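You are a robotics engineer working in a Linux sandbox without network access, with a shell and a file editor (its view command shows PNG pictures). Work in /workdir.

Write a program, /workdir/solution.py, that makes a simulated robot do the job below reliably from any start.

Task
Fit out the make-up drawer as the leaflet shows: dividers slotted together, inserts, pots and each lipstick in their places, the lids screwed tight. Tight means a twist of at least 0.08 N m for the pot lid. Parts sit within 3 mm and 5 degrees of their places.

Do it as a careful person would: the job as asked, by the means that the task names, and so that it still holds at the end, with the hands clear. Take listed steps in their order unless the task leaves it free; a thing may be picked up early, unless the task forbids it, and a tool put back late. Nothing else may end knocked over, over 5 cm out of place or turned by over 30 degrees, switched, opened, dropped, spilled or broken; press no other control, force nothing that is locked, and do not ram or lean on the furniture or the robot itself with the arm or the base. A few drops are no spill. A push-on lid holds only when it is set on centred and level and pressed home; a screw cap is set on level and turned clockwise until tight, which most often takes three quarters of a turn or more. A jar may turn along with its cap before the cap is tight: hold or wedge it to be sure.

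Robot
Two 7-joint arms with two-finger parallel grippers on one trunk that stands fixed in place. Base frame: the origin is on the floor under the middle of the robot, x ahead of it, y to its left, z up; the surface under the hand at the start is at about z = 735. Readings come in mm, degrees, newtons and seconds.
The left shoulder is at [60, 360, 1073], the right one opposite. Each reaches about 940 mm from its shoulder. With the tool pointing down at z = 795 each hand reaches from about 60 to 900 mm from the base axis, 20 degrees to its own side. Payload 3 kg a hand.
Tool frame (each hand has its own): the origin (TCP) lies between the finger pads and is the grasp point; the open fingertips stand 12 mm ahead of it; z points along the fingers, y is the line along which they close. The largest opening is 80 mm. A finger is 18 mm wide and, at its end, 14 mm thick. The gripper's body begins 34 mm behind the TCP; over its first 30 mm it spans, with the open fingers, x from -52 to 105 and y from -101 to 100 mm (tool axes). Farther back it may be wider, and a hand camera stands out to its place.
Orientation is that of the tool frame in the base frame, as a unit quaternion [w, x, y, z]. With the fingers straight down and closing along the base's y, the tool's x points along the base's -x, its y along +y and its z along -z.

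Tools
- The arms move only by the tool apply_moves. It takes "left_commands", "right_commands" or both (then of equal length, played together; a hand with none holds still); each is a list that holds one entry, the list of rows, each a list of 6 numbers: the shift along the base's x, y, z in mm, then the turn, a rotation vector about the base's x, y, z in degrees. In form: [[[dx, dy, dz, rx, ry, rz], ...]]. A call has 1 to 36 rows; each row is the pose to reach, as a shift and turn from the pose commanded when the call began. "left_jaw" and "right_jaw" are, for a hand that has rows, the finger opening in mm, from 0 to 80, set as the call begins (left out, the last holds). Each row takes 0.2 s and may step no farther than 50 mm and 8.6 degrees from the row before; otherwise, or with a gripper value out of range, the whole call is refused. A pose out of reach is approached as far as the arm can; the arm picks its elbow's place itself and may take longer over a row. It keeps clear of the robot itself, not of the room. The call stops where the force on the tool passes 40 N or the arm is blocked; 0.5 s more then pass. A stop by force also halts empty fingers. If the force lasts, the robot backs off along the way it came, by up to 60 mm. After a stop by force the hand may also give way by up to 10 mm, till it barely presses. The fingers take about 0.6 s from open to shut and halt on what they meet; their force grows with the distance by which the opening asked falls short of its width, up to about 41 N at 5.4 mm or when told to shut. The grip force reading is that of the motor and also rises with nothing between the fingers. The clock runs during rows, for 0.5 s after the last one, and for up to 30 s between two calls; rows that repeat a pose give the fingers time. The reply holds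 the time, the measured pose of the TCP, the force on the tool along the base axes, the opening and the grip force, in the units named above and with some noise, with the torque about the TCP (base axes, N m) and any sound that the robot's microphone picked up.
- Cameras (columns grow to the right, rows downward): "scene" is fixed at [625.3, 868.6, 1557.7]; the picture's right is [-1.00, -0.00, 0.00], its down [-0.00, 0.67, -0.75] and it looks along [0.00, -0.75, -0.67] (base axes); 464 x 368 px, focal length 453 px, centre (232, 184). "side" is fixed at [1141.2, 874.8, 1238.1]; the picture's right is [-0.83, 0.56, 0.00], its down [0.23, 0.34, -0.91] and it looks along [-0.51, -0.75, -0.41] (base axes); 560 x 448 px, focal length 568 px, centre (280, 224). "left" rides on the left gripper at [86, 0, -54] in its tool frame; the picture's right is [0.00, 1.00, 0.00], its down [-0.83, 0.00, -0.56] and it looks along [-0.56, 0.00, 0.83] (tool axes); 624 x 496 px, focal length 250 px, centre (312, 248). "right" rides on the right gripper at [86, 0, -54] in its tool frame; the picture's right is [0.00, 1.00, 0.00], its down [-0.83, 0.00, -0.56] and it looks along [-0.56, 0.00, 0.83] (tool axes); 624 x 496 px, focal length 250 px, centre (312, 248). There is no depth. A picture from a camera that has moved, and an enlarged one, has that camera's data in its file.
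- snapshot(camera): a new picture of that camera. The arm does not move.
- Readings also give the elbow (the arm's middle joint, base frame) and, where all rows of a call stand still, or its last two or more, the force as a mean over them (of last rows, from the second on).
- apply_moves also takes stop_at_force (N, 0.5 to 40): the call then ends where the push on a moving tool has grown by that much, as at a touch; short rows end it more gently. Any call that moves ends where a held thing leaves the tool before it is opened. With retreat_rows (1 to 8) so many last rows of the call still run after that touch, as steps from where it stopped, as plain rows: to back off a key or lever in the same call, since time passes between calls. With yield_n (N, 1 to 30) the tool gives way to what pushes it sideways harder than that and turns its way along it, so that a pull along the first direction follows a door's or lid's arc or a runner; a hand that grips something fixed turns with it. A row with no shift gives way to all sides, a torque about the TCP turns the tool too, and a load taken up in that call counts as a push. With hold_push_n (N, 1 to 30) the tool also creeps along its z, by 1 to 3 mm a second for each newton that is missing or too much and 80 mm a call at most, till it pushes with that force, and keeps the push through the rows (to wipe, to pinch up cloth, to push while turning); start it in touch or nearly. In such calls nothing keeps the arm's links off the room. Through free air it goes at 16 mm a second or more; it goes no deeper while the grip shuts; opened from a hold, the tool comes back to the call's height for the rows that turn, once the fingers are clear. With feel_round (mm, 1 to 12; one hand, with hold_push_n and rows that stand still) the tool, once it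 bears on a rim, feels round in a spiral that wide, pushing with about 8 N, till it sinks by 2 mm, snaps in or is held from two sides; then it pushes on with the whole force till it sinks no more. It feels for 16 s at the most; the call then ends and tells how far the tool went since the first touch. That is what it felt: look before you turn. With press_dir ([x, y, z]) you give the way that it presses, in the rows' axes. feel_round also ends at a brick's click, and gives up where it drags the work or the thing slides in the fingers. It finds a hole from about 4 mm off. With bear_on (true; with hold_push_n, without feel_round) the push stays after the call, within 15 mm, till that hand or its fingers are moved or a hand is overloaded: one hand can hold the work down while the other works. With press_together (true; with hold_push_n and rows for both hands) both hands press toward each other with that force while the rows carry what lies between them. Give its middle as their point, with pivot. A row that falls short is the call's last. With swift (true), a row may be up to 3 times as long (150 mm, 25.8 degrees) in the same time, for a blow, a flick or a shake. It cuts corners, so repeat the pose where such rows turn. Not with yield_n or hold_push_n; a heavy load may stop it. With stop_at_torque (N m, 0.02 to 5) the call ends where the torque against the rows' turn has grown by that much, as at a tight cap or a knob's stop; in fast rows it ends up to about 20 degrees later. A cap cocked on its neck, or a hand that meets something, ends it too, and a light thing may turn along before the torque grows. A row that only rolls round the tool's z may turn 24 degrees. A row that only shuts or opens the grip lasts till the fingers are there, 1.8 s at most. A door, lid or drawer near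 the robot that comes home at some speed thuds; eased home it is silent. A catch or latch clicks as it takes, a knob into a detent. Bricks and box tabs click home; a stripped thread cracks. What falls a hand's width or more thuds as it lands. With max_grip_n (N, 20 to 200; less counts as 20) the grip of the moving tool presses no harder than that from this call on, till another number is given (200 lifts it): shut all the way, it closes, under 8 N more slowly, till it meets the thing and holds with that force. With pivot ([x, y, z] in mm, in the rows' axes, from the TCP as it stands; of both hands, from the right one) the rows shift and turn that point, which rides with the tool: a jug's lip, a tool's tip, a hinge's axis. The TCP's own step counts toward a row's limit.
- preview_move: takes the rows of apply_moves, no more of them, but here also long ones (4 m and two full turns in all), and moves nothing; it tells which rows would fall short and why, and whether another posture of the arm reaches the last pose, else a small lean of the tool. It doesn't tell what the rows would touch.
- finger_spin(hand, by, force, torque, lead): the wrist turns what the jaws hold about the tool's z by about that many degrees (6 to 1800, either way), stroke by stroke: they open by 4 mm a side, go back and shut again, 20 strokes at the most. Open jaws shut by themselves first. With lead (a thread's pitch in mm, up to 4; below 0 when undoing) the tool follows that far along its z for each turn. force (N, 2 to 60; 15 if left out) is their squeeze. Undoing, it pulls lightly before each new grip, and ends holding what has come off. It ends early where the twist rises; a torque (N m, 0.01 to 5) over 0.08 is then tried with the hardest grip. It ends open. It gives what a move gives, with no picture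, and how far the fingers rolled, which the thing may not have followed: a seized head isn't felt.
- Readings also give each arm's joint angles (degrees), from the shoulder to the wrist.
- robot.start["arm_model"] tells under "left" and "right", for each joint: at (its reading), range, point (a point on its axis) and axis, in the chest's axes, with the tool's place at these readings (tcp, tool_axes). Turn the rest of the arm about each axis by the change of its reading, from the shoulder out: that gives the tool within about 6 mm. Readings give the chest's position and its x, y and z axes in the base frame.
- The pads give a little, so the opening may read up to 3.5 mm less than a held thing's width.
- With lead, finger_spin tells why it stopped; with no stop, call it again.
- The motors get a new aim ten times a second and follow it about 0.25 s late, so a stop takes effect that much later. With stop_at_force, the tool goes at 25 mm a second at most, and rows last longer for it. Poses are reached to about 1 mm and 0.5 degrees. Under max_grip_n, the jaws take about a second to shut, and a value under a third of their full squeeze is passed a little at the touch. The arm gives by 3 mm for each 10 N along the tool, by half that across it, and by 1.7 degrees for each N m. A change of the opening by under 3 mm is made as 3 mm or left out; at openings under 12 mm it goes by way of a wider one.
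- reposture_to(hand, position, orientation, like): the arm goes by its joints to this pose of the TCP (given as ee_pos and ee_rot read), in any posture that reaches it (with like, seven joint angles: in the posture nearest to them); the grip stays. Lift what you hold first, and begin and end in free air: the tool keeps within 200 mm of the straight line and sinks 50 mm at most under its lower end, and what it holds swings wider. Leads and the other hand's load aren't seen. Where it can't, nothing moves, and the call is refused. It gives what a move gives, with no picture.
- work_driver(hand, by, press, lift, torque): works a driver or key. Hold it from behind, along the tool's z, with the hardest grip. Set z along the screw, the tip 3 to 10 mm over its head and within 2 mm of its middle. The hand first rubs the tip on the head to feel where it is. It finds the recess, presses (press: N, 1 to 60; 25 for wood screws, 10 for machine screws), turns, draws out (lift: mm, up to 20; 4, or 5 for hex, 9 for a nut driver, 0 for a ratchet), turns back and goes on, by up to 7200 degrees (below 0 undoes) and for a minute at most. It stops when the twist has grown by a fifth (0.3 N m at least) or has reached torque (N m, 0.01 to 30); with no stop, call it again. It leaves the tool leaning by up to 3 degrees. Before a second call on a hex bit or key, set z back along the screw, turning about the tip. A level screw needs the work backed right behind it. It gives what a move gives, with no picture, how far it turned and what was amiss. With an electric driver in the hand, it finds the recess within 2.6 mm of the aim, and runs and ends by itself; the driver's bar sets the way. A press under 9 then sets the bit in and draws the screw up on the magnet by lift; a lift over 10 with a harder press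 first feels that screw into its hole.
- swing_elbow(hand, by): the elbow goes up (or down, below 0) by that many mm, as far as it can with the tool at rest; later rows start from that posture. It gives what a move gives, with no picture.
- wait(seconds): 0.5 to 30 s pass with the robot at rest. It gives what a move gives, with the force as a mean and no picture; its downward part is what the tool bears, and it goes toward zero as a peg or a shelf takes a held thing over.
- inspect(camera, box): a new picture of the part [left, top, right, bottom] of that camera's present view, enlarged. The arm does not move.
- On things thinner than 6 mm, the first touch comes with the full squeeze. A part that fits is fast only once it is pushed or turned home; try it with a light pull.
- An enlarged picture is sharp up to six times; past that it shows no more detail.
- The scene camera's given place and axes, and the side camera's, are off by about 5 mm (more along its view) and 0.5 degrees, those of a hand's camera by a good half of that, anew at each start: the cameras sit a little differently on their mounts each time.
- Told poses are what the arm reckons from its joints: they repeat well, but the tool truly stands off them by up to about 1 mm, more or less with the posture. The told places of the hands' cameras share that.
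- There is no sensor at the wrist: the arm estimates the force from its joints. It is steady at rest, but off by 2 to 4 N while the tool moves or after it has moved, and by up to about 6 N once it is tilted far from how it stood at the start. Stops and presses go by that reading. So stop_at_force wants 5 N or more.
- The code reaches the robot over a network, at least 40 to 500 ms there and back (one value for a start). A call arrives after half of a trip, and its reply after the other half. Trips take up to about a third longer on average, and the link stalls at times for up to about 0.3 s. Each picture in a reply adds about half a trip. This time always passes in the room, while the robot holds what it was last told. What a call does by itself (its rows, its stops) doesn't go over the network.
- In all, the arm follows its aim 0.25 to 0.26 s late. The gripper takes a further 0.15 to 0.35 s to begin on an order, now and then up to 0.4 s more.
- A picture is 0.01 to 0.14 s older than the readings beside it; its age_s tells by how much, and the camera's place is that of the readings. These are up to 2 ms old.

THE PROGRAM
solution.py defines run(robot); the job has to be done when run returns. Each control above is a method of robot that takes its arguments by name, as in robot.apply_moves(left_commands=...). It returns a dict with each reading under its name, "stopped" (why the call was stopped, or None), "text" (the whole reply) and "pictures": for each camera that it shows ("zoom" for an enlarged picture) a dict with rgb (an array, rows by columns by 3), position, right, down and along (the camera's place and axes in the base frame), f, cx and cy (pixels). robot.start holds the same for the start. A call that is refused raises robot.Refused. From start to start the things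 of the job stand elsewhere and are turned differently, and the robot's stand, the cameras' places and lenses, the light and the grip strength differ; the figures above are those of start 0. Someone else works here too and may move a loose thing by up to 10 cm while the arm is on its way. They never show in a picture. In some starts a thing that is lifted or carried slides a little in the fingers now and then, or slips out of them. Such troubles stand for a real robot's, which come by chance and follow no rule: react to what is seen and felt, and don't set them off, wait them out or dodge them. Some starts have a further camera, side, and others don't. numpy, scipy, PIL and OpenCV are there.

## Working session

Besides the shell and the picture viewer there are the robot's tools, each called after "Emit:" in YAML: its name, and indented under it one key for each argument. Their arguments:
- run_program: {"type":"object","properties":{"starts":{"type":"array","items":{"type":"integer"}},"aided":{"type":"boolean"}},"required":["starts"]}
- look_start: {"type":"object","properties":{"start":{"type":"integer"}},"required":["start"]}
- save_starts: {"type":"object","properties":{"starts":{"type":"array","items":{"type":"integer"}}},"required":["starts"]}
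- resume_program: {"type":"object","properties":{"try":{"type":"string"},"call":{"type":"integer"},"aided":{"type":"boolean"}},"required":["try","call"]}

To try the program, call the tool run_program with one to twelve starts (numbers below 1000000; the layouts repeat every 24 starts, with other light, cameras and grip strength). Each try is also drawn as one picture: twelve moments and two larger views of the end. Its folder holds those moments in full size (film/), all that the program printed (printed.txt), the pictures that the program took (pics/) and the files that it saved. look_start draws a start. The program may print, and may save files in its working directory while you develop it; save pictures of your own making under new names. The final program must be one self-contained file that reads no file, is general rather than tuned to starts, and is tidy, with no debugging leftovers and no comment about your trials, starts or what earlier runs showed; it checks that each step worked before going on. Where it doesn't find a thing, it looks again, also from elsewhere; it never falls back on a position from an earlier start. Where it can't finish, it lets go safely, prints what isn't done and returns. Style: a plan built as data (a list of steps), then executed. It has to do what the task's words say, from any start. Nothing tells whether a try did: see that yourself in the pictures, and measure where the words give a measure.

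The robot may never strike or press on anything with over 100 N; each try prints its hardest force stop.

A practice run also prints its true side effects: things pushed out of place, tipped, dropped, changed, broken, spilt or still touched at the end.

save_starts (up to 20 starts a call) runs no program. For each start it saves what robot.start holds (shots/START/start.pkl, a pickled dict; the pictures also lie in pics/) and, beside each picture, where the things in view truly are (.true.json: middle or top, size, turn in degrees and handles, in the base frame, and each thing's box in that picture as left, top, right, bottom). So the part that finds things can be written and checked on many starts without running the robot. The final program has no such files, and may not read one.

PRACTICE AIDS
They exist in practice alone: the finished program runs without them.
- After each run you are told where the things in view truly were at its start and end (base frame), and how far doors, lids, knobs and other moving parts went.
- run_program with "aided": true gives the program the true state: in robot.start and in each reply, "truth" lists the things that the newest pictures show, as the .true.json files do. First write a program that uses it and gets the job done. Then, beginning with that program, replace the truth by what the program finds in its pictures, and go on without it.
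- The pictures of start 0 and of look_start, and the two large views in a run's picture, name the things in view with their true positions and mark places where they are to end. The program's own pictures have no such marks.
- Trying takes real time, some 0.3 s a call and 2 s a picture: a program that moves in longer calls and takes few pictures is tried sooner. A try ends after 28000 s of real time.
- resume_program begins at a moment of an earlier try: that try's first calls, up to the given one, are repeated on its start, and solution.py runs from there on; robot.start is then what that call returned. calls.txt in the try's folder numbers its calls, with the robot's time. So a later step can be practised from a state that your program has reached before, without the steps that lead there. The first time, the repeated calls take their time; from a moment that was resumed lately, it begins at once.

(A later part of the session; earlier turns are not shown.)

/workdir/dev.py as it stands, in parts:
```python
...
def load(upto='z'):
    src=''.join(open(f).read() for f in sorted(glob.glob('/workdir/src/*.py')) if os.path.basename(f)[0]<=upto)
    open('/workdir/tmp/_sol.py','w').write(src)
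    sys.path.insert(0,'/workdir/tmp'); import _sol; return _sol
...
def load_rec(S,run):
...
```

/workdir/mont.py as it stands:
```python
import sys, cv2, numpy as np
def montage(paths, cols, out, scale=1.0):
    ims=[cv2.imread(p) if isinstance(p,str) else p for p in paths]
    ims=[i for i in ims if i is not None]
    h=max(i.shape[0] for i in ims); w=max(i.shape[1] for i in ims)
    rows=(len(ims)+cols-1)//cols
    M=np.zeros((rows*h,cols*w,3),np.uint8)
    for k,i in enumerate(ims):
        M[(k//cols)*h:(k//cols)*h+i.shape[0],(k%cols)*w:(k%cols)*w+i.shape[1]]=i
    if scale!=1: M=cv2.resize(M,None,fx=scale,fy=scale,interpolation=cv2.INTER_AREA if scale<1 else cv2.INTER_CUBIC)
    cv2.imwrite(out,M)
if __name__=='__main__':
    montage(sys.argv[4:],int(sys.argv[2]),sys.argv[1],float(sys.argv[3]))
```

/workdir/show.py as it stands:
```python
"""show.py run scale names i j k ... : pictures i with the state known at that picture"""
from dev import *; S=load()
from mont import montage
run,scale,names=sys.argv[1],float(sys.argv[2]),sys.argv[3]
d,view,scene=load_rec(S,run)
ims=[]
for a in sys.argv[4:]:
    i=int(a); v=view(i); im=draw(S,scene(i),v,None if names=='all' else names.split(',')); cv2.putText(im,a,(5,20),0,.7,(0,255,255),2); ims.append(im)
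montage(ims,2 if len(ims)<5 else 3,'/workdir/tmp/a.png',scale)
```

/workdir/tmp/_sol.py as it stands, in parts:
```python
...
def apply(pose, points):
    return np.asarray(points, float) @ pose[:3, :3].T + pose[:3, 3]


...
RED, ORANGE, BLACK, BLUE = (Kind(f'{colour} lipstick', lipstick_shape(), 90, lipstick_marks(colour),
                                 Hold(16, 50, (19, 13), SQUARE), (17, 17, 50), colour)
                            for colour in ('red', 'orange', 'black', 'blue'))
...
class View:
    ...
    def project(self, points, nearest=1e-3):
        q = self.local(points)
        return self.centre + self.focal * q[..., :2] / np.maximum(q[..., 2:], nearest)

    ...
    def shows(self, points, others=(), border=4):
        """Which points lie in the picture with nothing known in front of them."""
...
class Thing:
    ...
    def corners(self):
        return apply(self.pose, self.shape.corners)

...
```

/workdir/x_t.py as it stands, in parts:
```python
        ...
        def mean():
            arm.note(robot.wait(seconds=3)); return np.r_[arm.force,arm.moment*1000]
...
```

```bash
cd /workdir && sed -n '/STEP 22 /,$p' runs/037_start32/log.txt | grep -E "STEP|height|rub|pot|TROUBLE|stopped|host" | sed -e 's/host drawer/H/' | cut -c1-130 | head -64
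```

```text
[855/307] #### STEP 22 back right lid screw_down 664
[857/308] H [-0.56 -0.09  0.7  -0.09 -0.09  0.07] 0.82 733
[858/309] pot [-0.2  -0.69 -0.38  0.08  0.09 -0.18] 0.8 155
[860/309] height 0 29.72
[862/309] rub right 0 -280 10 off [-0.18 -0.86] [-4.3 -0.3  8.9]
[866/310] H [-0.06  0.16  0.83 -0.06 -0.1   0.01] 0.84 718
[867/311] pot [-0.1  -1.23 -0.46  0.06  0.1  -1.51] 0.69 151
[869/311] height 280 28.13
[871/311] rub right 0 -280 10 off [-0.44 -0.99] [-5.1 -1.6 10.3]
[875/312] H [-0.16 -0.17  0.92  0.07 -0.06 -0.01] 0.86 703
[876/313] pot [ 0.11 -1.12 -0.53 -0.07  0.06 -3.74] 0.84 147
[878/313] height 560 26.64
[880/313] rub right 0 -280 10 off [0.5  1.02] [-2.1  0.2 11.3]
[884/314] H [-0.06 -0.06  0.84  0.07 -0.09 -0.  ] 0.87 710
[885/315] pot [ 0.68 -0.22 -0.41 -0.08  0.08 -6.22] 0.97 143
[887/315] height 840 25.64
[889/315] rub right 0 -280 10 off [ 1.5  -2.23] [-1.3 -3.9  9.5]
[893/316] H [-0.23 -0.12  0.93  0.09 -0.05 -0.01] 0.85 693
[894/317] pot [ 0.15 -1.03 -0.51 -0.09  0.05 -4.25] 0.96 147
[896/317] height 1120 25.6
[897/317] #### STEP 23 back right lid tighten 741
[899/318] H [ 0.21  0.67  1.13  0.01  0.03 -0.06] 0.78 672
[900/319] pot [ 0.09 -1.8  -0.85 -0.01 -0.03 -4.2 ] 0.85 114
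[904/319] rub right 0 -22 26 off [1.72 0.79] [-3.5 -1.6 25.9]
[908/320] H [-0.1   0.01  1.22  0.02  0.08 -0.03] 0.78 668
[909/321] pot [ 1.2  -1.33 -0.85 -0.02 -0.08 -5.09] 0.89 115
[914/321] rub right 0 -22 26 off [2.18 1.42] [-0.8 -0.3 26. ]
[917/322] H [-0.15 -0.03  1.07 -0.    0.06 -0.02] 0.78 668
[918/323] pot [ 1.17 -1.29 -0.72  0.01 -0.06 -4.95] 0.94 113
[923/323] rub right 0 -22 26 off [2.16 0.06] [-1.5 -1.4 27.7]
[927/324] H [ 0.19  0.24  0.9   0.01  0.05 -0.  ] 0.79 667
[928/325] pot [ 0.99 -0.97 -0.6  -0.01 -0.05 -5.36] 0.88 113
[932/325] rub right 0 -22 26 off [2.29 0.6 ] [-3.9 -3.8 24.9]
[933/325] #### STEP 24 back right lid centre 776
[935/326] H [-0.22 -0.26  1.17  0.03  0.1   0.01] 0.77 669
[936/327] pot [ 1.24 -1.34 -0.77 -0.03 -0.1  -4.77] 0.9 113
[941/327] rub right 0 4.77 6 off [0.2  0.06] [-0.4  1.4  6.7]
[944/328] H [0.13 0.25 1.19 0.03 0.09 0.01] 0.78 665
[945/329] pot [-0.12 -0.11 -0.9  -0.03 -0.09 -0.33] 0.82 120
[945/329] #### STEP 25 front left lid fit_in 785
[961/334] host pot [-1.5  -1.02 -0.23  0.04 -0.03  0.35] 0.99 80
[965/336] host pot [ 0.24  0.21 -0.14  0.01 -0.01  0.04] 0.98 43
[968/338] host pot [-0.02  0.05 -0.15  0.01 -0.01 -0.01] 0.98 41
[971/340] host pot [-0.05 -0.05 -0.22  0.02 -0.02 -0.05] 1. 41
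[976/342] H [ 1.47  0.47 -0.13 -0.14 -0.09 -0.02] 0.69 765
[976/342] #### STEP 26 front left lid screw_down 810
[980/343] H [-0.1   0.13 -0.49  0.05  0.2   0.07] 0.87 623
[981/344] pot [ 1.57 -0.62  0.12 -0.05 -0.2   0.43] 0.99 123
[983/344] height 0 29.88
[985/344] rub left 0 -280 10 off [ 0.65 -0.83] [-1.5 -2.7  9.4]
[991/345] H [ 0.42 -0.09 -0.54  0.05  0.19 -0.02] 0.88 615
[992/346] pot [-0.65 -0.82  0.35 -0.04 -0.19 -2.98] 0.95 152
[994/346] height 280 28.22
[996/346] rub left -1 -280 10 off [ 0.34 -1.4 ] [0.3 0.7 9. ]
[1002/347] H [-0.21  0.31 -0.5   0.02  0.17 -0.05] 0.91 614
[1003/348] pot [ 0.75 -0.51  0.42 -0.01 -0.17 -4.02] 0.89 142
[1005/348] height 560 26.52
[1007/348] rub left 0 -280 10 off [-0.08 -0.74] [-1.6  0.2  8.7]
[1013/349] H [-0.93  0.74 -0.06 -0.17  0.05 -0.32] 0.9 608
[1014/350] pot [-0.36 -0.08 -0.14  0.17 -0.04 -6.11] 0.96 138
[1016/350] height 840 25.94
[1018/350] rub left 0 -280 10 off [-0.25 -0.51] [-1.7  0.5  9.5]
[1024/351] H [-0.26  0.11 -0.13 -0.13  0.03 -0.11] 0.9 613
[1025/352] pot [-0.24  0.03  0.03  0.13 -0.02 -6.42] 0.97 135
```

```bash
cd /workdir && sed -n '/STEP 13 /,/sought/p' runs/037_start32/log.txt | head -20 | cut -c1-200; sed -n '572,586p' runs/037_start32/calls.txt | cut -c1-260; grep -n "40 N" runs/037_start32/log.txt | cut -c1-200; cat > t26.py <<'E'
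from dev import *; S=load(); from _sol import *
d,view,scene=load_rec(S,'037_start32'); sc=scene(173); v=view(173)
t=[t for t in sc.things if t.kind is BLACK][0]
m=apply(t.pose,t.shape.corners.mean(0))[None]
print(v.project(m),v.rgb.shape,v.shows(m),[ (o.kind.name) for o in sc.things if o is not t and not v.shows(m,[(o.shape,o.pose)])[0]])
E
python3 t26.py; python3 show.py 037_start32 0.8 all 171 173 220
```

```text
[565/218] #### STEP 13 back left pot fit_in 429
[567/218] way pot left cost 3.81 at [-0.69  0.69 40.81] pitch -7 stretch [372, 689] 47 36. 0.
[570/219] relook pot [-0.49 -0.44  0.   -0.   -0.   -2.21] 0.99 248
[573/221] relook pot [ 0.01 -0.17  0.   -0.    0.   -0.05] 0.96 248
[574/221] grip pot [ 0.25  0.04 -0.27  0.13  0.34 -0.16]
[579/221] TROUBLE back left pot the left arm fell short
[584/221] LET GO pot [777.25  60.24  61.8 ]
[585/221] #### STEP 13 back left pot fit_in 448
[596/224] sought pot False [-286.24  -77.09  -61.8 ]
[647/233] #### STEP 13 back left pot fit_in 488
[650/233] way pot left cost 4.02 at [-0.69  0.69 40.81] pitch 7 stretch [580, 688] 47 36. 0.
[652/234] relook pot [-0.33 -2.13 -0.   -0.   -0.   -0.06] 0.94 249
[655/236] relook pot [-0.04  0.1  -0.   -0.   -0.    0.03] 0.94 242
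[656/236] grip pot [-0.56 -0.19 -1.14  0.09 -0.02 -0.18]
[663/238] load  [ 0.15 -0.24 -0.12  0.08 -0.61  0.12] 0.96 [ 0.14 -0.24 -0.12  0.08 -0.64  0.12] 0.96 386 30.7
[663/238] host drawer [-0.15  1.61 -0.47  0.16 -0.19 -0.07] 0.9 621
[665/238] TROUBLE back left pot the pot met something on its way down
[671/240] load  [ 0.1  -0.2  -0.14 -0.05 -0.58  0.13] 0.98 [ 0.1  -0.21 -0.16 -0.03 -0.63  0.13] 0.99 384 30.7
[675/242] load  [ 0.06 -0.23 -0.13 -0.03 -0.7   0.03] 0.98 [ 0.05 -0.23 -0.13 -0.03 -0.74  0.03] 0.98 386 30.7
[675/242] miss [0.11 0.25 0.22]
572 837.4 s apply_moves
573 837.6 s inspect
574 839.9 s apply_moves
575 842.0 s apply_moves
576 843.9 s apply_moves
577 845.4 s apply_moves
578 848.8 s apply_moves
579 849.7 s apply_moves
580 851.4 s apply_moves
581 852.6 s apply_moves
582 853.5 s apply_moves
583 856.0 s apply_moves
584 857.9 s apply_moves
585 859.9 s apply_moves
586 860.0 s preview_move
573:[1047/356]    stopped: stopped in row 5 (left hand): the force on the tool passed its limit at 40 N (the readings are from after the stop); the commanded pose is now the measured one
[[318.   219.04]] (496, 624, 3) [ True] ['drawer']
```

View /workdir/tmp/a.png

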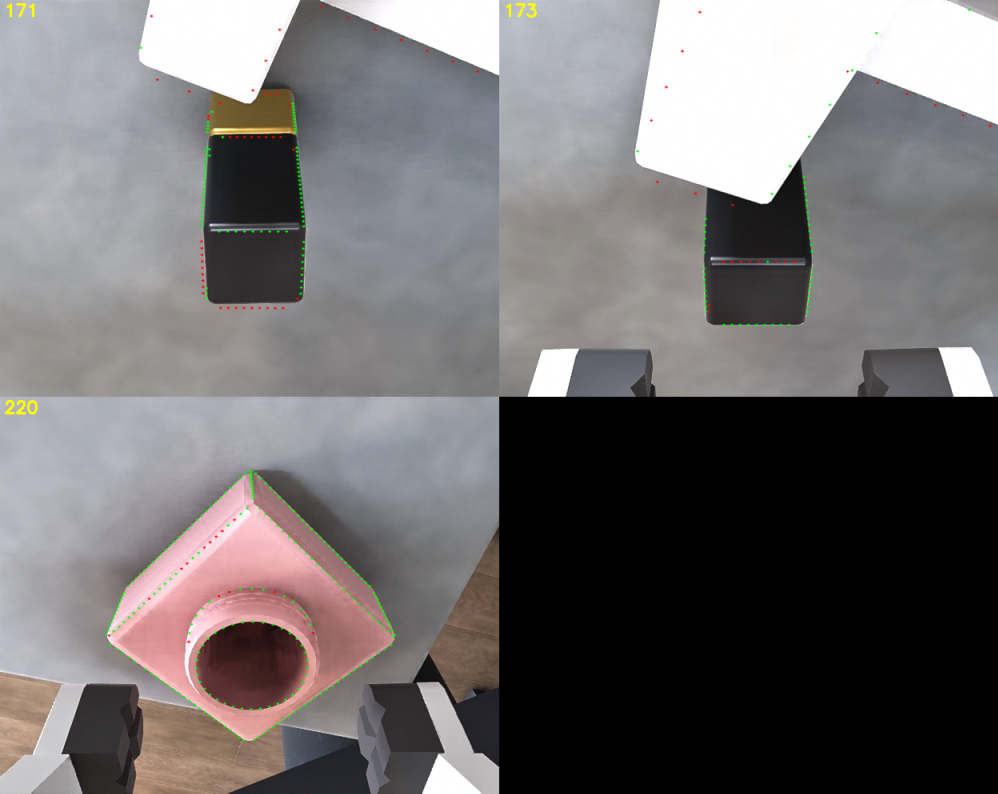

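```bash
cd /workdir; ls; wc -l src/*.py; cat src/0_head.py src/a_geom.py src/b_shapes.py
```

```text
dev.py
dims.py
exp.py
explib.py
fitlib.py
m1.py
m2.py
mk.py
mkres.py
mont.py
ortho.py
pics
runs
shots
show.py
solution.py
src
start0
sub.py
t1.py
t10.py
t11.py
t12.py
t13.py
t14.py
t15.py
t2.py
t20.py
t21.py
t22.py
t23.py
t24.py
t24b.py
t25.py
t26.py
t3.py
t4.py
t5.py
t6.py
t7.py
t8.py
t9.py
tmp
truth.py
x_a.py
x_b.py
x_c.py
x_d.py
x_dev.py
x_e.py
x_f.py
x_g.py
x_h.py
x_i.py
x_run.py
x_survey.py
x_t.py
   37 src/0_head.py
  198 src/a_geom.py
  168 src/b_shapes.py
  202 src/c_vision.py
  102 src/d_detect.py
  132 src/e_arm.py
  281 src/f_scene.py
  294 src/g_handle.py
  277 src/h_job.py
   53 src/i_plan.py
 1744 total
"""Fit out the make-up drawer: dividers, inserts, lipsticks, pots and lids, in the leaflet's order.

Lengths are in mm, angles in degrees, forces in newtons. Poses are 4 x 4 matrices in the base frame.
The drawer's frame lies under the middle of its floor, x to the right and y to the back as seen from the knob.
"""
import copy
import heapq
import itertools
from collections import namedtuple
from contextlib import suppress
from functools import cached_property, lru_cache

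import cv2
import numpy as np
from numpy.linalg import inv, norm
from scipy import ndimage
from scipy.optimize import least_squares
from scipy.spatial.transform import Rotation

TABLE = 735.0
HIGH = TABLE + 315
FLOOR, RIM, PANEL = 6.0, 52.3, 68.5
DIVIDER_HEIGHT, POT_HEIGHT = 28.0, 36.0
GRID = FLOOR + DIVIDER_HEIGHT
LID_HEIGHT, LID_RESTING, LID_SEATED, THREAD = 15.0, 30.7, 26.1, 1.9
RACK_FLOOR, RACK_RIBS, RACK_SLOTS = 10.0, 18.5, (-70, -35, 0, 35, 70)
FINGERTIP = 12.3
MOUNT_SIGMA = np.array([3, 3, 6, 0.35, 0.35, 0.35])

# Hue with its leeway, then the ranges of saturation and value, all after white balance.
COLOURS = {
    'pink': ((353, 24), (0.12, 0.6), (0.3, 2)), 'teal': ((183, 16), (0.25, 2), (0.05, 2)),
    'purple': ((305, 30), (0.22, 2), (0, 0.55)), 'pale': ((50, 90), (-1, 0.18), (0.68, 2)),
    'red': ((356, 10), (0.55, 2), (0.15, 2)), 'orange': ((20, 9), (0.55, 2), (0.3, 2)),
    'blue': ((223, 14), (0.45, 2), (0.1, 2)), 'black': ((0, 400), (-1, 0.55), (-1, 0.24)),
    'gold': ((45, 13), (0.33, 2), (0.2, 2)), 'wood': ((32, 14), (0.4, 2), (0.05, 2)),
}
# ---------------------------------------------------------------- geometry

def frame(x=0.0, y=0.0, z=0.0, yaw=0.0):
    """An upright pose as a 4 x 4 matrix."""
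    c, s = np.cos(np.radians(yaw)), np.sin(np.radians(yaw))
    return np.array([[c, -s, 0, x], [s, c, 0, y], [0, 0, 1, z], [0, 0, 0, 1.0]])


def twist(v):
    """The pose for a shift v[:3] and a rotation vector v[3:]."""
    pose = np.eye(4)
    pose[:3, :3] = Rotation.from_rotvec(v[3:], degrees=True).as_matrix()
    pose[:3, 3] = v[:3]
    return pose


def untwist(pose):
    return np.r_[pose[:3, 3], Rotation.from_matrix(pose[:3, :3]).as_rotvec(degrees=True)]


def apply(pose, points):
    return np.asarray(points, float) @ pose[:3, :3].T + pose[:3, 3]


def raised(pose, dz):
    return frame(z=dz) @ pose


def at_height(pose, z):
    return raised(pose, z - pose[2, 3])


def wrap(angle, period=360.0):
    return (angle + period / 2) % period - period / 2


def bearing(v):
    return np.degrees(np.arctan2(v[1], v[0]))


def yaw_of(pose):
    return bearing(pose[:, 0])


def tilt_of(pose):
    return np.degrees(np.arccos(np.clip(pose[2, 2], -1, 1)))


def levelled(pose, z):
    return frame(pose[0, 3], pose[1, 3], z, yaw_of(pose))


def apart(a, b):
    """Distance over the ground between two poses."""
    return norm(a[:2, 3] - b[:2, 3])


def nearest_twin(pose, like, period):
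    """Of the turns of a pose that look alike, the one nearest to another pose."""
    turn = yaw_of(inv(pose) @ like)
    return pose @ frame(yaw=turn - wrap(turn, period) if period else turn)


def tool_pose(x, y, z, heading, pitch=0.0):
    """Fingers down, the camera looking along the heading; pitch swings the fingertips that way."""
    return frame(x, y, z, heading) @ twist([0, 0, 0, 0, 180 - pitch, 0])


def heading_of(tool):
    return bearing(tool[:, 1]) - 90


def pitch_of(tool):
    return np.degrees(np.arctan2(-tool[2, 0], -tool[2, 2]))


def rectangle(x0, x1, y0, y1):
    return np.array([[x0, y0], [x1, y0], [x1, y1], [x0, y1]], float)


def square(half, x=0.0, y=0.0):
    return rectangle(x - half, x + half, y - half, y + half)


def disc(radius, sides=16):
    a = np.arange(sides) * 2 * np.pi / sides
    return radius * np.c_[np.cos(a), np.sin(a)]


def outline_normals(polygon):
    d = np.roll(polygon, -1, 0) - polygon
    return np.c_[d[:, 1], -d[:, 0]] / (norm(d, axis=1, keepdims=True) + 1e-9)


def gap(a, b):
    """Clearance between two convex polygons, below zero where they overlap."""
    axes = np.vstack([outline_normals(a), outline_normals(b)])
    pa, pb = a @ axes.T, b @ axes.T
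    return np.maximum(pa.min(0) - pb.max(0), pb.min(0) - pa.max(0)).max()


def hull(points):
    return cv2.convexHull(np.asarray(points, np.float32)[:, :2].copy())[:, 0].astype(float)


class Solid:
    """A convex prism: a counter-clockwise outline between two heights."""

    def __init__(self, outline, z0, z1):
        n = outline_normals(outline)
        self.planes = np.vstack([np.c_[n, np.zeros(len(n)), (n * outline).sum(1)], [0, 0, 1, z1], [0, 0, -1, -z0]])
        self.corners = np.vstack([np.c_[outline, np.full(len(outline), z)] for z in (z0, z1)])

    def moved(self, pose):
        other = copy.copy(self)
        normals = self.planes[:, :3] @ pose[:3, :3].T
        other.planes, other.corners = np.c_[normals, self.planes[:, 3] + normals @ pose[:3, 3]], apply(pose, self.corners)
        return other

    def depth(self, points):
        """How far inside each point lies, below zero outside."""
        return (self.planes[:, 3] - points @ self.planes[:, :3].T).min(-1)

    def hides(self, points, eye, grow):
        room = self.planes[:, 3] + grow - points @ self.planes[:, :3].T
        rate = (eye - points) @ self.planes[:, :3].T
        t = room / np.where(abs(rate) < 1e-9, 1e-9, rate)
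        enter = np.where(rate <= -1e-9, t, 0).max(1)
        leave = np.where(rate > -1e-9, t, 1).min(1)
        return enter < leave


def ring(outline, z):
    corners = np.c_[outline, np.full(len(outline), z)]
    return list(zip(corners, np.roll(corners, -1, 0)))


def posts(outline, z0, z1):
    return [((x, y, z0), (x, y, z1)) for x, y in outline]


def rounded(outline, z0, z1, radius):
    """The solid and the edges of a prism whose edges are rounded off. Each edge comes with its bulge."""
    normals = np.c_[outline_normals(outline), np.zeros(len(outline))]
    mitres = (normals + np.roll(normals, 1, 0)) / (1 + (normals * np.roll(normals, 1, 0)).sum(1, keepdims=True))
    core, edges = outline - radius * mitres[:, :2], []
    for z, up in ((z0 + radius, -1), (z1 - radius, 1)):
        for (a, b), bulge in zip(ring(core, z), (normals + [0, 0, up]) * radius * 0.707):
            edges.append((a + bulge, b + bulge, bulge))
    if len(outline) == 4:
        edges += [(a + bulge, b + bulge, bulge)
                  for (a, b), bulge in zip(posts(core, z0 + radius, z1 - radius), mitres * radius * 0.707)]
    return Solid(outline - 0.3 * radius * mitres[:, :2], z0, z1 - 0.3 * radius), edges


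class Shape:
    """A body: its solids, and points along the edges that a camera can see on it."""

    def __init__(self, solids, edges=(), step=2.0):
        self.solids = solids
        self.corners = np.vstack([s.corners for s in solids])
        samples = []
        for edge in edges:
            a, b, bulge = np.array((*edge, (0, 0, 0))[:3], float)
            length = norm(b - a)
            count, trim = max(1, int(length / step)), min(1.0 / length, 0.2)
            shares = trim + (1 - 2 * trim) * (np.arange(count) + 0.5) / count
            samples += [(a + share * (b - a), (b - a) / length, bulge) for share in shares]
        self.points, self.tangents, self.bulges = np.reshape(samples, (-1, 3, 3)).transpose(1, 0, 2)

    def plus(self, other, pose):
        """This shape with another one set into it."""
        both = Shape(self.solids + [s.moved(pose) for s in other.solids])
        both.points = np.vstack([self.points, apply(pose, other.points)])
        both.tangents = np.vstack([self.tangents, other.tangents @ pose[:3, :3].T])
        both.bulges = np.vstack([self.bulges, other.bulges @ pose[:3, :3].T])
        return both

    def seen_from(self, pose, eye):
        """Where the edge points appear: a rounded edge that forms the outline is seen where the view grazes it."""
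        side = np.cross(self.tangents, self.points - apply(inv(pose), eye))
        side /= norm(side, axis=1, keepdims=True)
        lean, radius = (side * self.bulges).sum(1, keepdims=True), norm(self.bulges, axis=1, keepdims=True)
        return apply(pose, self.points + (abs(lean) > 0.707 * radius) * (np.sign(lean) * radius * side - self.bulges))

    def hides(self, pose, points, eye, grow):
        back = inv(pose)
        points, eye = apply(back, points), apply(back, eye)
        return np.any([s.hides(points, eye, grow) for s in self.solids], axis=0)

    def depth(self, pose, points):
        points = apply(inv(pose), points)
        return np.max([s.depth(points) for s in self.solids], axis=0)

    def footprint(self, pose):
        return hull(apply(pose, self.corners))


# ---------------------------------------------------------------- the things (origins under their middles)

def drawer_shape():
    inner, outer, panel = rectangle(-126, 126, -94, 94), rectangle(-138, 138, -106, 106), rectangle(-148, 148, -120, -106)
    edges = ring(inner, FLOOR) + ring(inner, RIM) + ring(outer, RIM)[1:] + ring(panel, PANEL)
    grooves = [frame(x, 94 * s, 0, 90 * s) for x in (-64, 0, 64) for s in (-1, 1)]
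    grooves += [frame(126 * s, y, 0, 90 - 90 * s) for y in (-32, 32) for s in (-1, 1)]
    for groove in grooves:
        sides = posts([(0, -2.35), (0, 2.35)], FLOOR, RIM) + ring(rectangle(0, 4.2, -2.35, 2.35), RIM)[:3]
        edges += [apply(groove, side) for side in sides]
    walls = [rectangle(-138, -126, -106, 106), rectangle(126, 138, -106, 106),
             rectangle(-126, 126, 94, 106), rectangle(-126, 126, -106, -94)]
    solids = [Solid(w, 0, RIM - 0.01) for w in walls] + [Solid(panel, 0, PANEL), Solid(inner, 0, FLOOR),
                                                         Solid(rectangle(-12, 12, -148, -120), 22, 46)]
    return Shape(solids, edges, 4.0)


def divider_shape(half, notches, pose):
    """A plate with notches half way down from its upper edge, turned to a pose."""
    ends = [-half] + [x + s * 2.25 for x in notches for s in (-1, 1)] + [half]
    lines = [((1.2 - half, 0), (half - 1.2, 0))] + [((x, 1.2), (x, 14)) for x in (-half, half)]
    lines += [((x - 2.25, 13.5), (x + 2.25, 13.5)) for x in notches]
    corners, solids = [(-half, 1.2), (half, 1.2)], [Solid(rectangle(-half, half, -2, 2), 0, 13.5)]
    for x0, x1 in zip(ends[::2], ends[1::2]):
        lines += [((x0 + 1.2, 28), (x1 - 1.2, 28)), ((x0, 14), (x0, 26)), ((x1, 14), (x1, 26))]
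        corners += [(x0 + 1.2, 28), (x1 - 1.2, 28), (x0, 26.6), (x1, 26.6)]
        solids.append(Solid(rectangle(x0, x1, -2, 2), 13, DIVIDER_HEIGHT))
    edges = [((x0, y, z0), (x1, y, z1)) for (x0, z0), (x1, z1) in lines for y in (-2, 2)]
    edges += [((x, y, z), (x, y + 0.3, z)) for x, z in corners for y in np.arange(-1.2, 1.1, 0.3)]
    return Shape([s.moved(pose) for s in solids], [apply(pose, edge) for edge in edges], 4.0)


def rack_shape():
    base = rectangle(-65, 65, -84.5, 84.5)
    ribs = [rectangle(-65, 65, y - 8.4, y + 8.4) for y in RACK_SLOTS]
    edges = ring(base, 0) + ring(base, RACK_FLOOR) + [e for rib in ribs for e in ring(rib, RACK_RIBS)]
    return Shape([Solid(base, 0, RACK_FLOOR)] + [Solid(rib, 0, RACK_RIBS) for rib in ribs], edges, 4.0)


def stand_shape():
    low, high = rectangle(-28.3, 28.3, -28.3, 0), rectangle(-28.3, 28.3, 0, 28.3)
    edges = ring(square(28.3), 0.3) + ring(high, 39.7) + [e for k, e in enumerate(ring(low, 32.8)) if k != 2]
    edges += posts(low[:2], 0, 33) + posts(high[2:], 0, 40)
    for x, y in itertools.product((-13.5, 13.5), repeat=2):
        edges += ring(square(9.15, x, y), 40 if y > 0 else 33)
    return Shape([Solid(low, 0, 32.8), Solid(high, 0, 39.7)], edges)


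def caddy_shape():
    edges = ring(square(28.3), 0.3) + ring(square(28.3), 37.4) + ring(square(25.5), 37.4) + posts(square(27.8), 0, 38)
    return Shape([Solid(square(27.8), 0, 37.4)], edges)


def pad_shape():
    edges = ring(square(28.2), 0.3) + ring(square(28.2), 30) + posts(square(28.1), 0, 30)
    solids = [Solid(square(28.1), 0, 30)]
    for y in (-18.5, 0, 18.5):
        arc = [(y + 8 * np.cos(a), 31 + 8 * np.sin(a)) for a in np.linspace(0.2, np.pi - 0.2, 7)]
        edges += [((x, *a), (x, *b)) for x in (-27.5, 27.5) for a, b in zip(arc, arc[1:])]
        solids += [Solid(rectangle(-27.4, 27.4, y - 5.5, y + 5.5), 0, 37.5)]
    return Shape(solids, edges)


def pot_shape():
    edges = ring(square(27.1), 0.3) + ring(square(26.9), 25.3) + posts(square(26.9), 0, 25)
    edges += ring(disc(13.4, 36), POT_HEIGHT) + ring(disc(16.1, 36), 26)
    return Shape([Solid(square(26.9), 0, 25.3), Solid(disc(16), 0, POT_HEIGHT)], edges)


def lipstick_shape():
    (base, base_edges), (cap, cap_edges) = rounded(square(8.5), 0, 18, 1.3), rounded(square(8.45), 18, 50, 1.3)
    return Shape([base, cap], base_edges[:4] + base_edges[8:] + cap_edges, 1.5)


def lid_shape():
    edges = ring(disc(19.85, 48), 0.2) + ring(disc(19.1, 48), 14.6)
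    return Shape([Solid(disc(19.8), 0, 13.6), Solid(disc(19), 0, 14.6)], edges)


def leaflet_shape():
    """A board that leans back by 30 degrees, its origin under the middle of its lower edge."""
    face = np.array([(-211, 0, 2), (211, 0, 2), (211, 152, 265), (-211, 152, 265)], float)
    board = Solid(rectangle(-211, 211, 0, 155), 0, 265)
    board.planes = np.vstack([board.planes, [0, -0.866, 0.5, 1]])
    return Shape([board], list(zip(face, np.roll(face, -1, 0))), 8.0)


def hand_shape(opening):
    """The gripper in its tool frame, as it blocks the view."""
    solids = [Solid(rectangle(-22, 22, -101, 101), -110, -34)]
    for s in (-1, 1):
        for y0, y1, z0, z1 in ((0, 14.5, -10, 12), (5, 21, -20, -10), (11, 27, -34, -20)):
            solids.append(Solid(rectangle(-10, 10, *sorted((s * (opening / 2 + y0), s * (opening / 2 + y1)))), z0, z1))
    return Shape(solids)


@lru_cache
def hand_points(opening):
    """Points on the skin of the gripper, its camera and the wrist, in the tool frame."""
    half = opening / 2
    finger = [(x, s * (half + y), z) for s in (-1, 1) for x in (-9, -3, 3, 9)
              for y, z in ((0, 12), (7, 12), (14, 12), (14.5, 4), (14.5, -8), (21, -18), (27, -26))]
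    body = itertools.product((-19, -6, 6, 19), np.linspace(-101, 101, 21), (-34, -100))
    profile = ((94, -48), (76, -59), (106, -64), (-28, -44.5), (-40, -44.5), (-52, -44.5))
    camera = [(x, y, z) for y in (-22, -11, 0, 11, 22) for x, z in profile]
    wrist = [(x, y, z) for x, y in disc(85, 12) for z in (-130, -200)]
    return np.array(finger + list(body) + camera + wrist, float)


def lattice(x, y):
    return np.array(list(itertools.product(x, y)), float)


def blob(colour, inside, outside, heights):
    """Marks of a body that has one colour within a radius and not beyond another."""
    core = np.vstack([disc(inside * k / 3, 4 * k) for k in (1, 2, 3)])
    return [(colour, z, core, 1 / len(heights)) for z in heights] + [(colour, heights[0], disc(outside), -1)]


def leaflet_marks():
    """Pale paper around three rows of three drawings."""
    marks = [('pale', z, lattice(range(-195, 200, 15), [0.577 * z]), 0.25) for z in (12, 86)]
    for z in (47, 123, 199):
        paper, drawings = lattice((-200, -190, -76, -60, 60, 76, 190, 200), [0.577 * z]), lattice((-136, 0, 136), (-8, 8))
        marks += [('pale', z, paper, 0.2), ('pale', z, drawings + [0, 0.577 * z], -0.36)]
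    return marks


def rack_marks():
    comb = [(x, y) for y in RACK_SLOTS for x in range(-120, 121, 12) if abs(x) < 90 or y > 0]
    around = [(x, y) for x in (-112, 112) for y in RACK_SLOTS[:3]] + list(lattice(range(-60, 61, 30), (-105, 105)))
    return [('wood', z, np.array(comb, float), 1 / 2) for z in (34, 22)] + [('wood', 34, np.array(around, float), -0.7)]


def stand_marks():
    bars = [(a, b) for a in (-25.5, 0, 25.5) for b in range(-24, 25, 6)]
    return [('pale', 36, np.array(bars + [(b, a) for a, b in bars]), 1.3), ('pale', 36, square(13.5), -0.4),
            ('pale', 36, disc(46), -1)]


def lipstick_marks(colour):
    return blob(colour, 5, 16, (46, 35, 24)) + [('gold', 6, disc(7, 8), 0.4)]


# period: the turn after which a thing looks the same, 0 if it is round.
# marks: (colour, height, points, weight) that tell it from its surroundings when it stands on the table.
# hold: the width and height of the part to grip from above, how deep to grip it, at which headings, how far off its middle.
# box: the size of the block at its foot that can be gripped from any other side.
Kind = namedtuple('Kind', 'name shape period marks hold box colour', defaults=(None,) * 4)
Hold = namedtuple('Hold', 'width top depths headings offsets', defaults=((0,),))
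ENDS, SQUARE, DIAGONAL, ANY = (0, 180), range(0, 360, 90), range(45, 360, 90), range(0, 360, 45)
DRAWER = Kind('drawer', drawer_shape(), 360)
LEAFLET = Kind('leaflet', leaflet_shape(), 360, leaflet_marks())
RACK = Kind('rack', rack_shape(), 360, rack_marks())
LONG = Kind('long divider', divider_shape(129.5, (-64, 0, 64), np.eye(4)), 180, None,
            Hold(4, 28, (17, 10), ENDS, (0, 32)), (259, 4, 28), 'wood')
SHORT = Kind('short divider', divider_shape(97.5, (-32, 32), twist([0, 0, DIVIDER_HEIGHT, 180, 0, 0])), 180, None,
             Hold(4, 28, (17, 10), ENDS, (0, 10)), (195, 4, 28), 'wood')
CADDY = Kind('pin caddy', caddy_shape(), 90, blob('teal', 26, 44, (36, 22)), Hold(57, 38, (18, 8), SQUARE), (57, 57, 38), 'teal')
PAD = Kind('ring pad', pad_shape(), 180, blob('purple', 25, 44, (32, 20)), Hold(57, 36, (20, 7), SQUARE), (57, 57, 30), 'purple')
STAND = Kind('lipstick stand', stand_shape(), 360, stand_marks(), Hold(57, 36, (18, 7), SQUARE), (57, 57, 33), 'pale')
POT = Kind('pot', pot_shape(), 90, blob('pink', 24, 43, (25, 14)), Hold(33, 36, (8.5,), DIAGONAL), (55, 55, 26), 'pink')
LID = Kind('lid', lid_shape(), 0, blob('gold', 17, 27, (14,)), Hold(40, 15, (12.5, 9), ANY, (5, -5)), (40, 40, 15), 'gold')
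RED, ORANGE, BLACK, BLUE = (Kind(f'{colour} lipstick', lipstick_shape(), 90, lipstick_marks(colour),
                                 Hold(16, 50, (19, 13), SQUARE), (17, 17, 50), colour)
                            for colour in ('red', 'orange', 'black', 'blue'))
DIVIDERS = (LONG, SHORT)
STOCK = ((POT, 4), (CADDY, 1), (PAD, 1), (STAND, 1), (RED, 1), (ORANGE, 1), (BLUE, 1), (BLACK, 1), (LID, 4))
```

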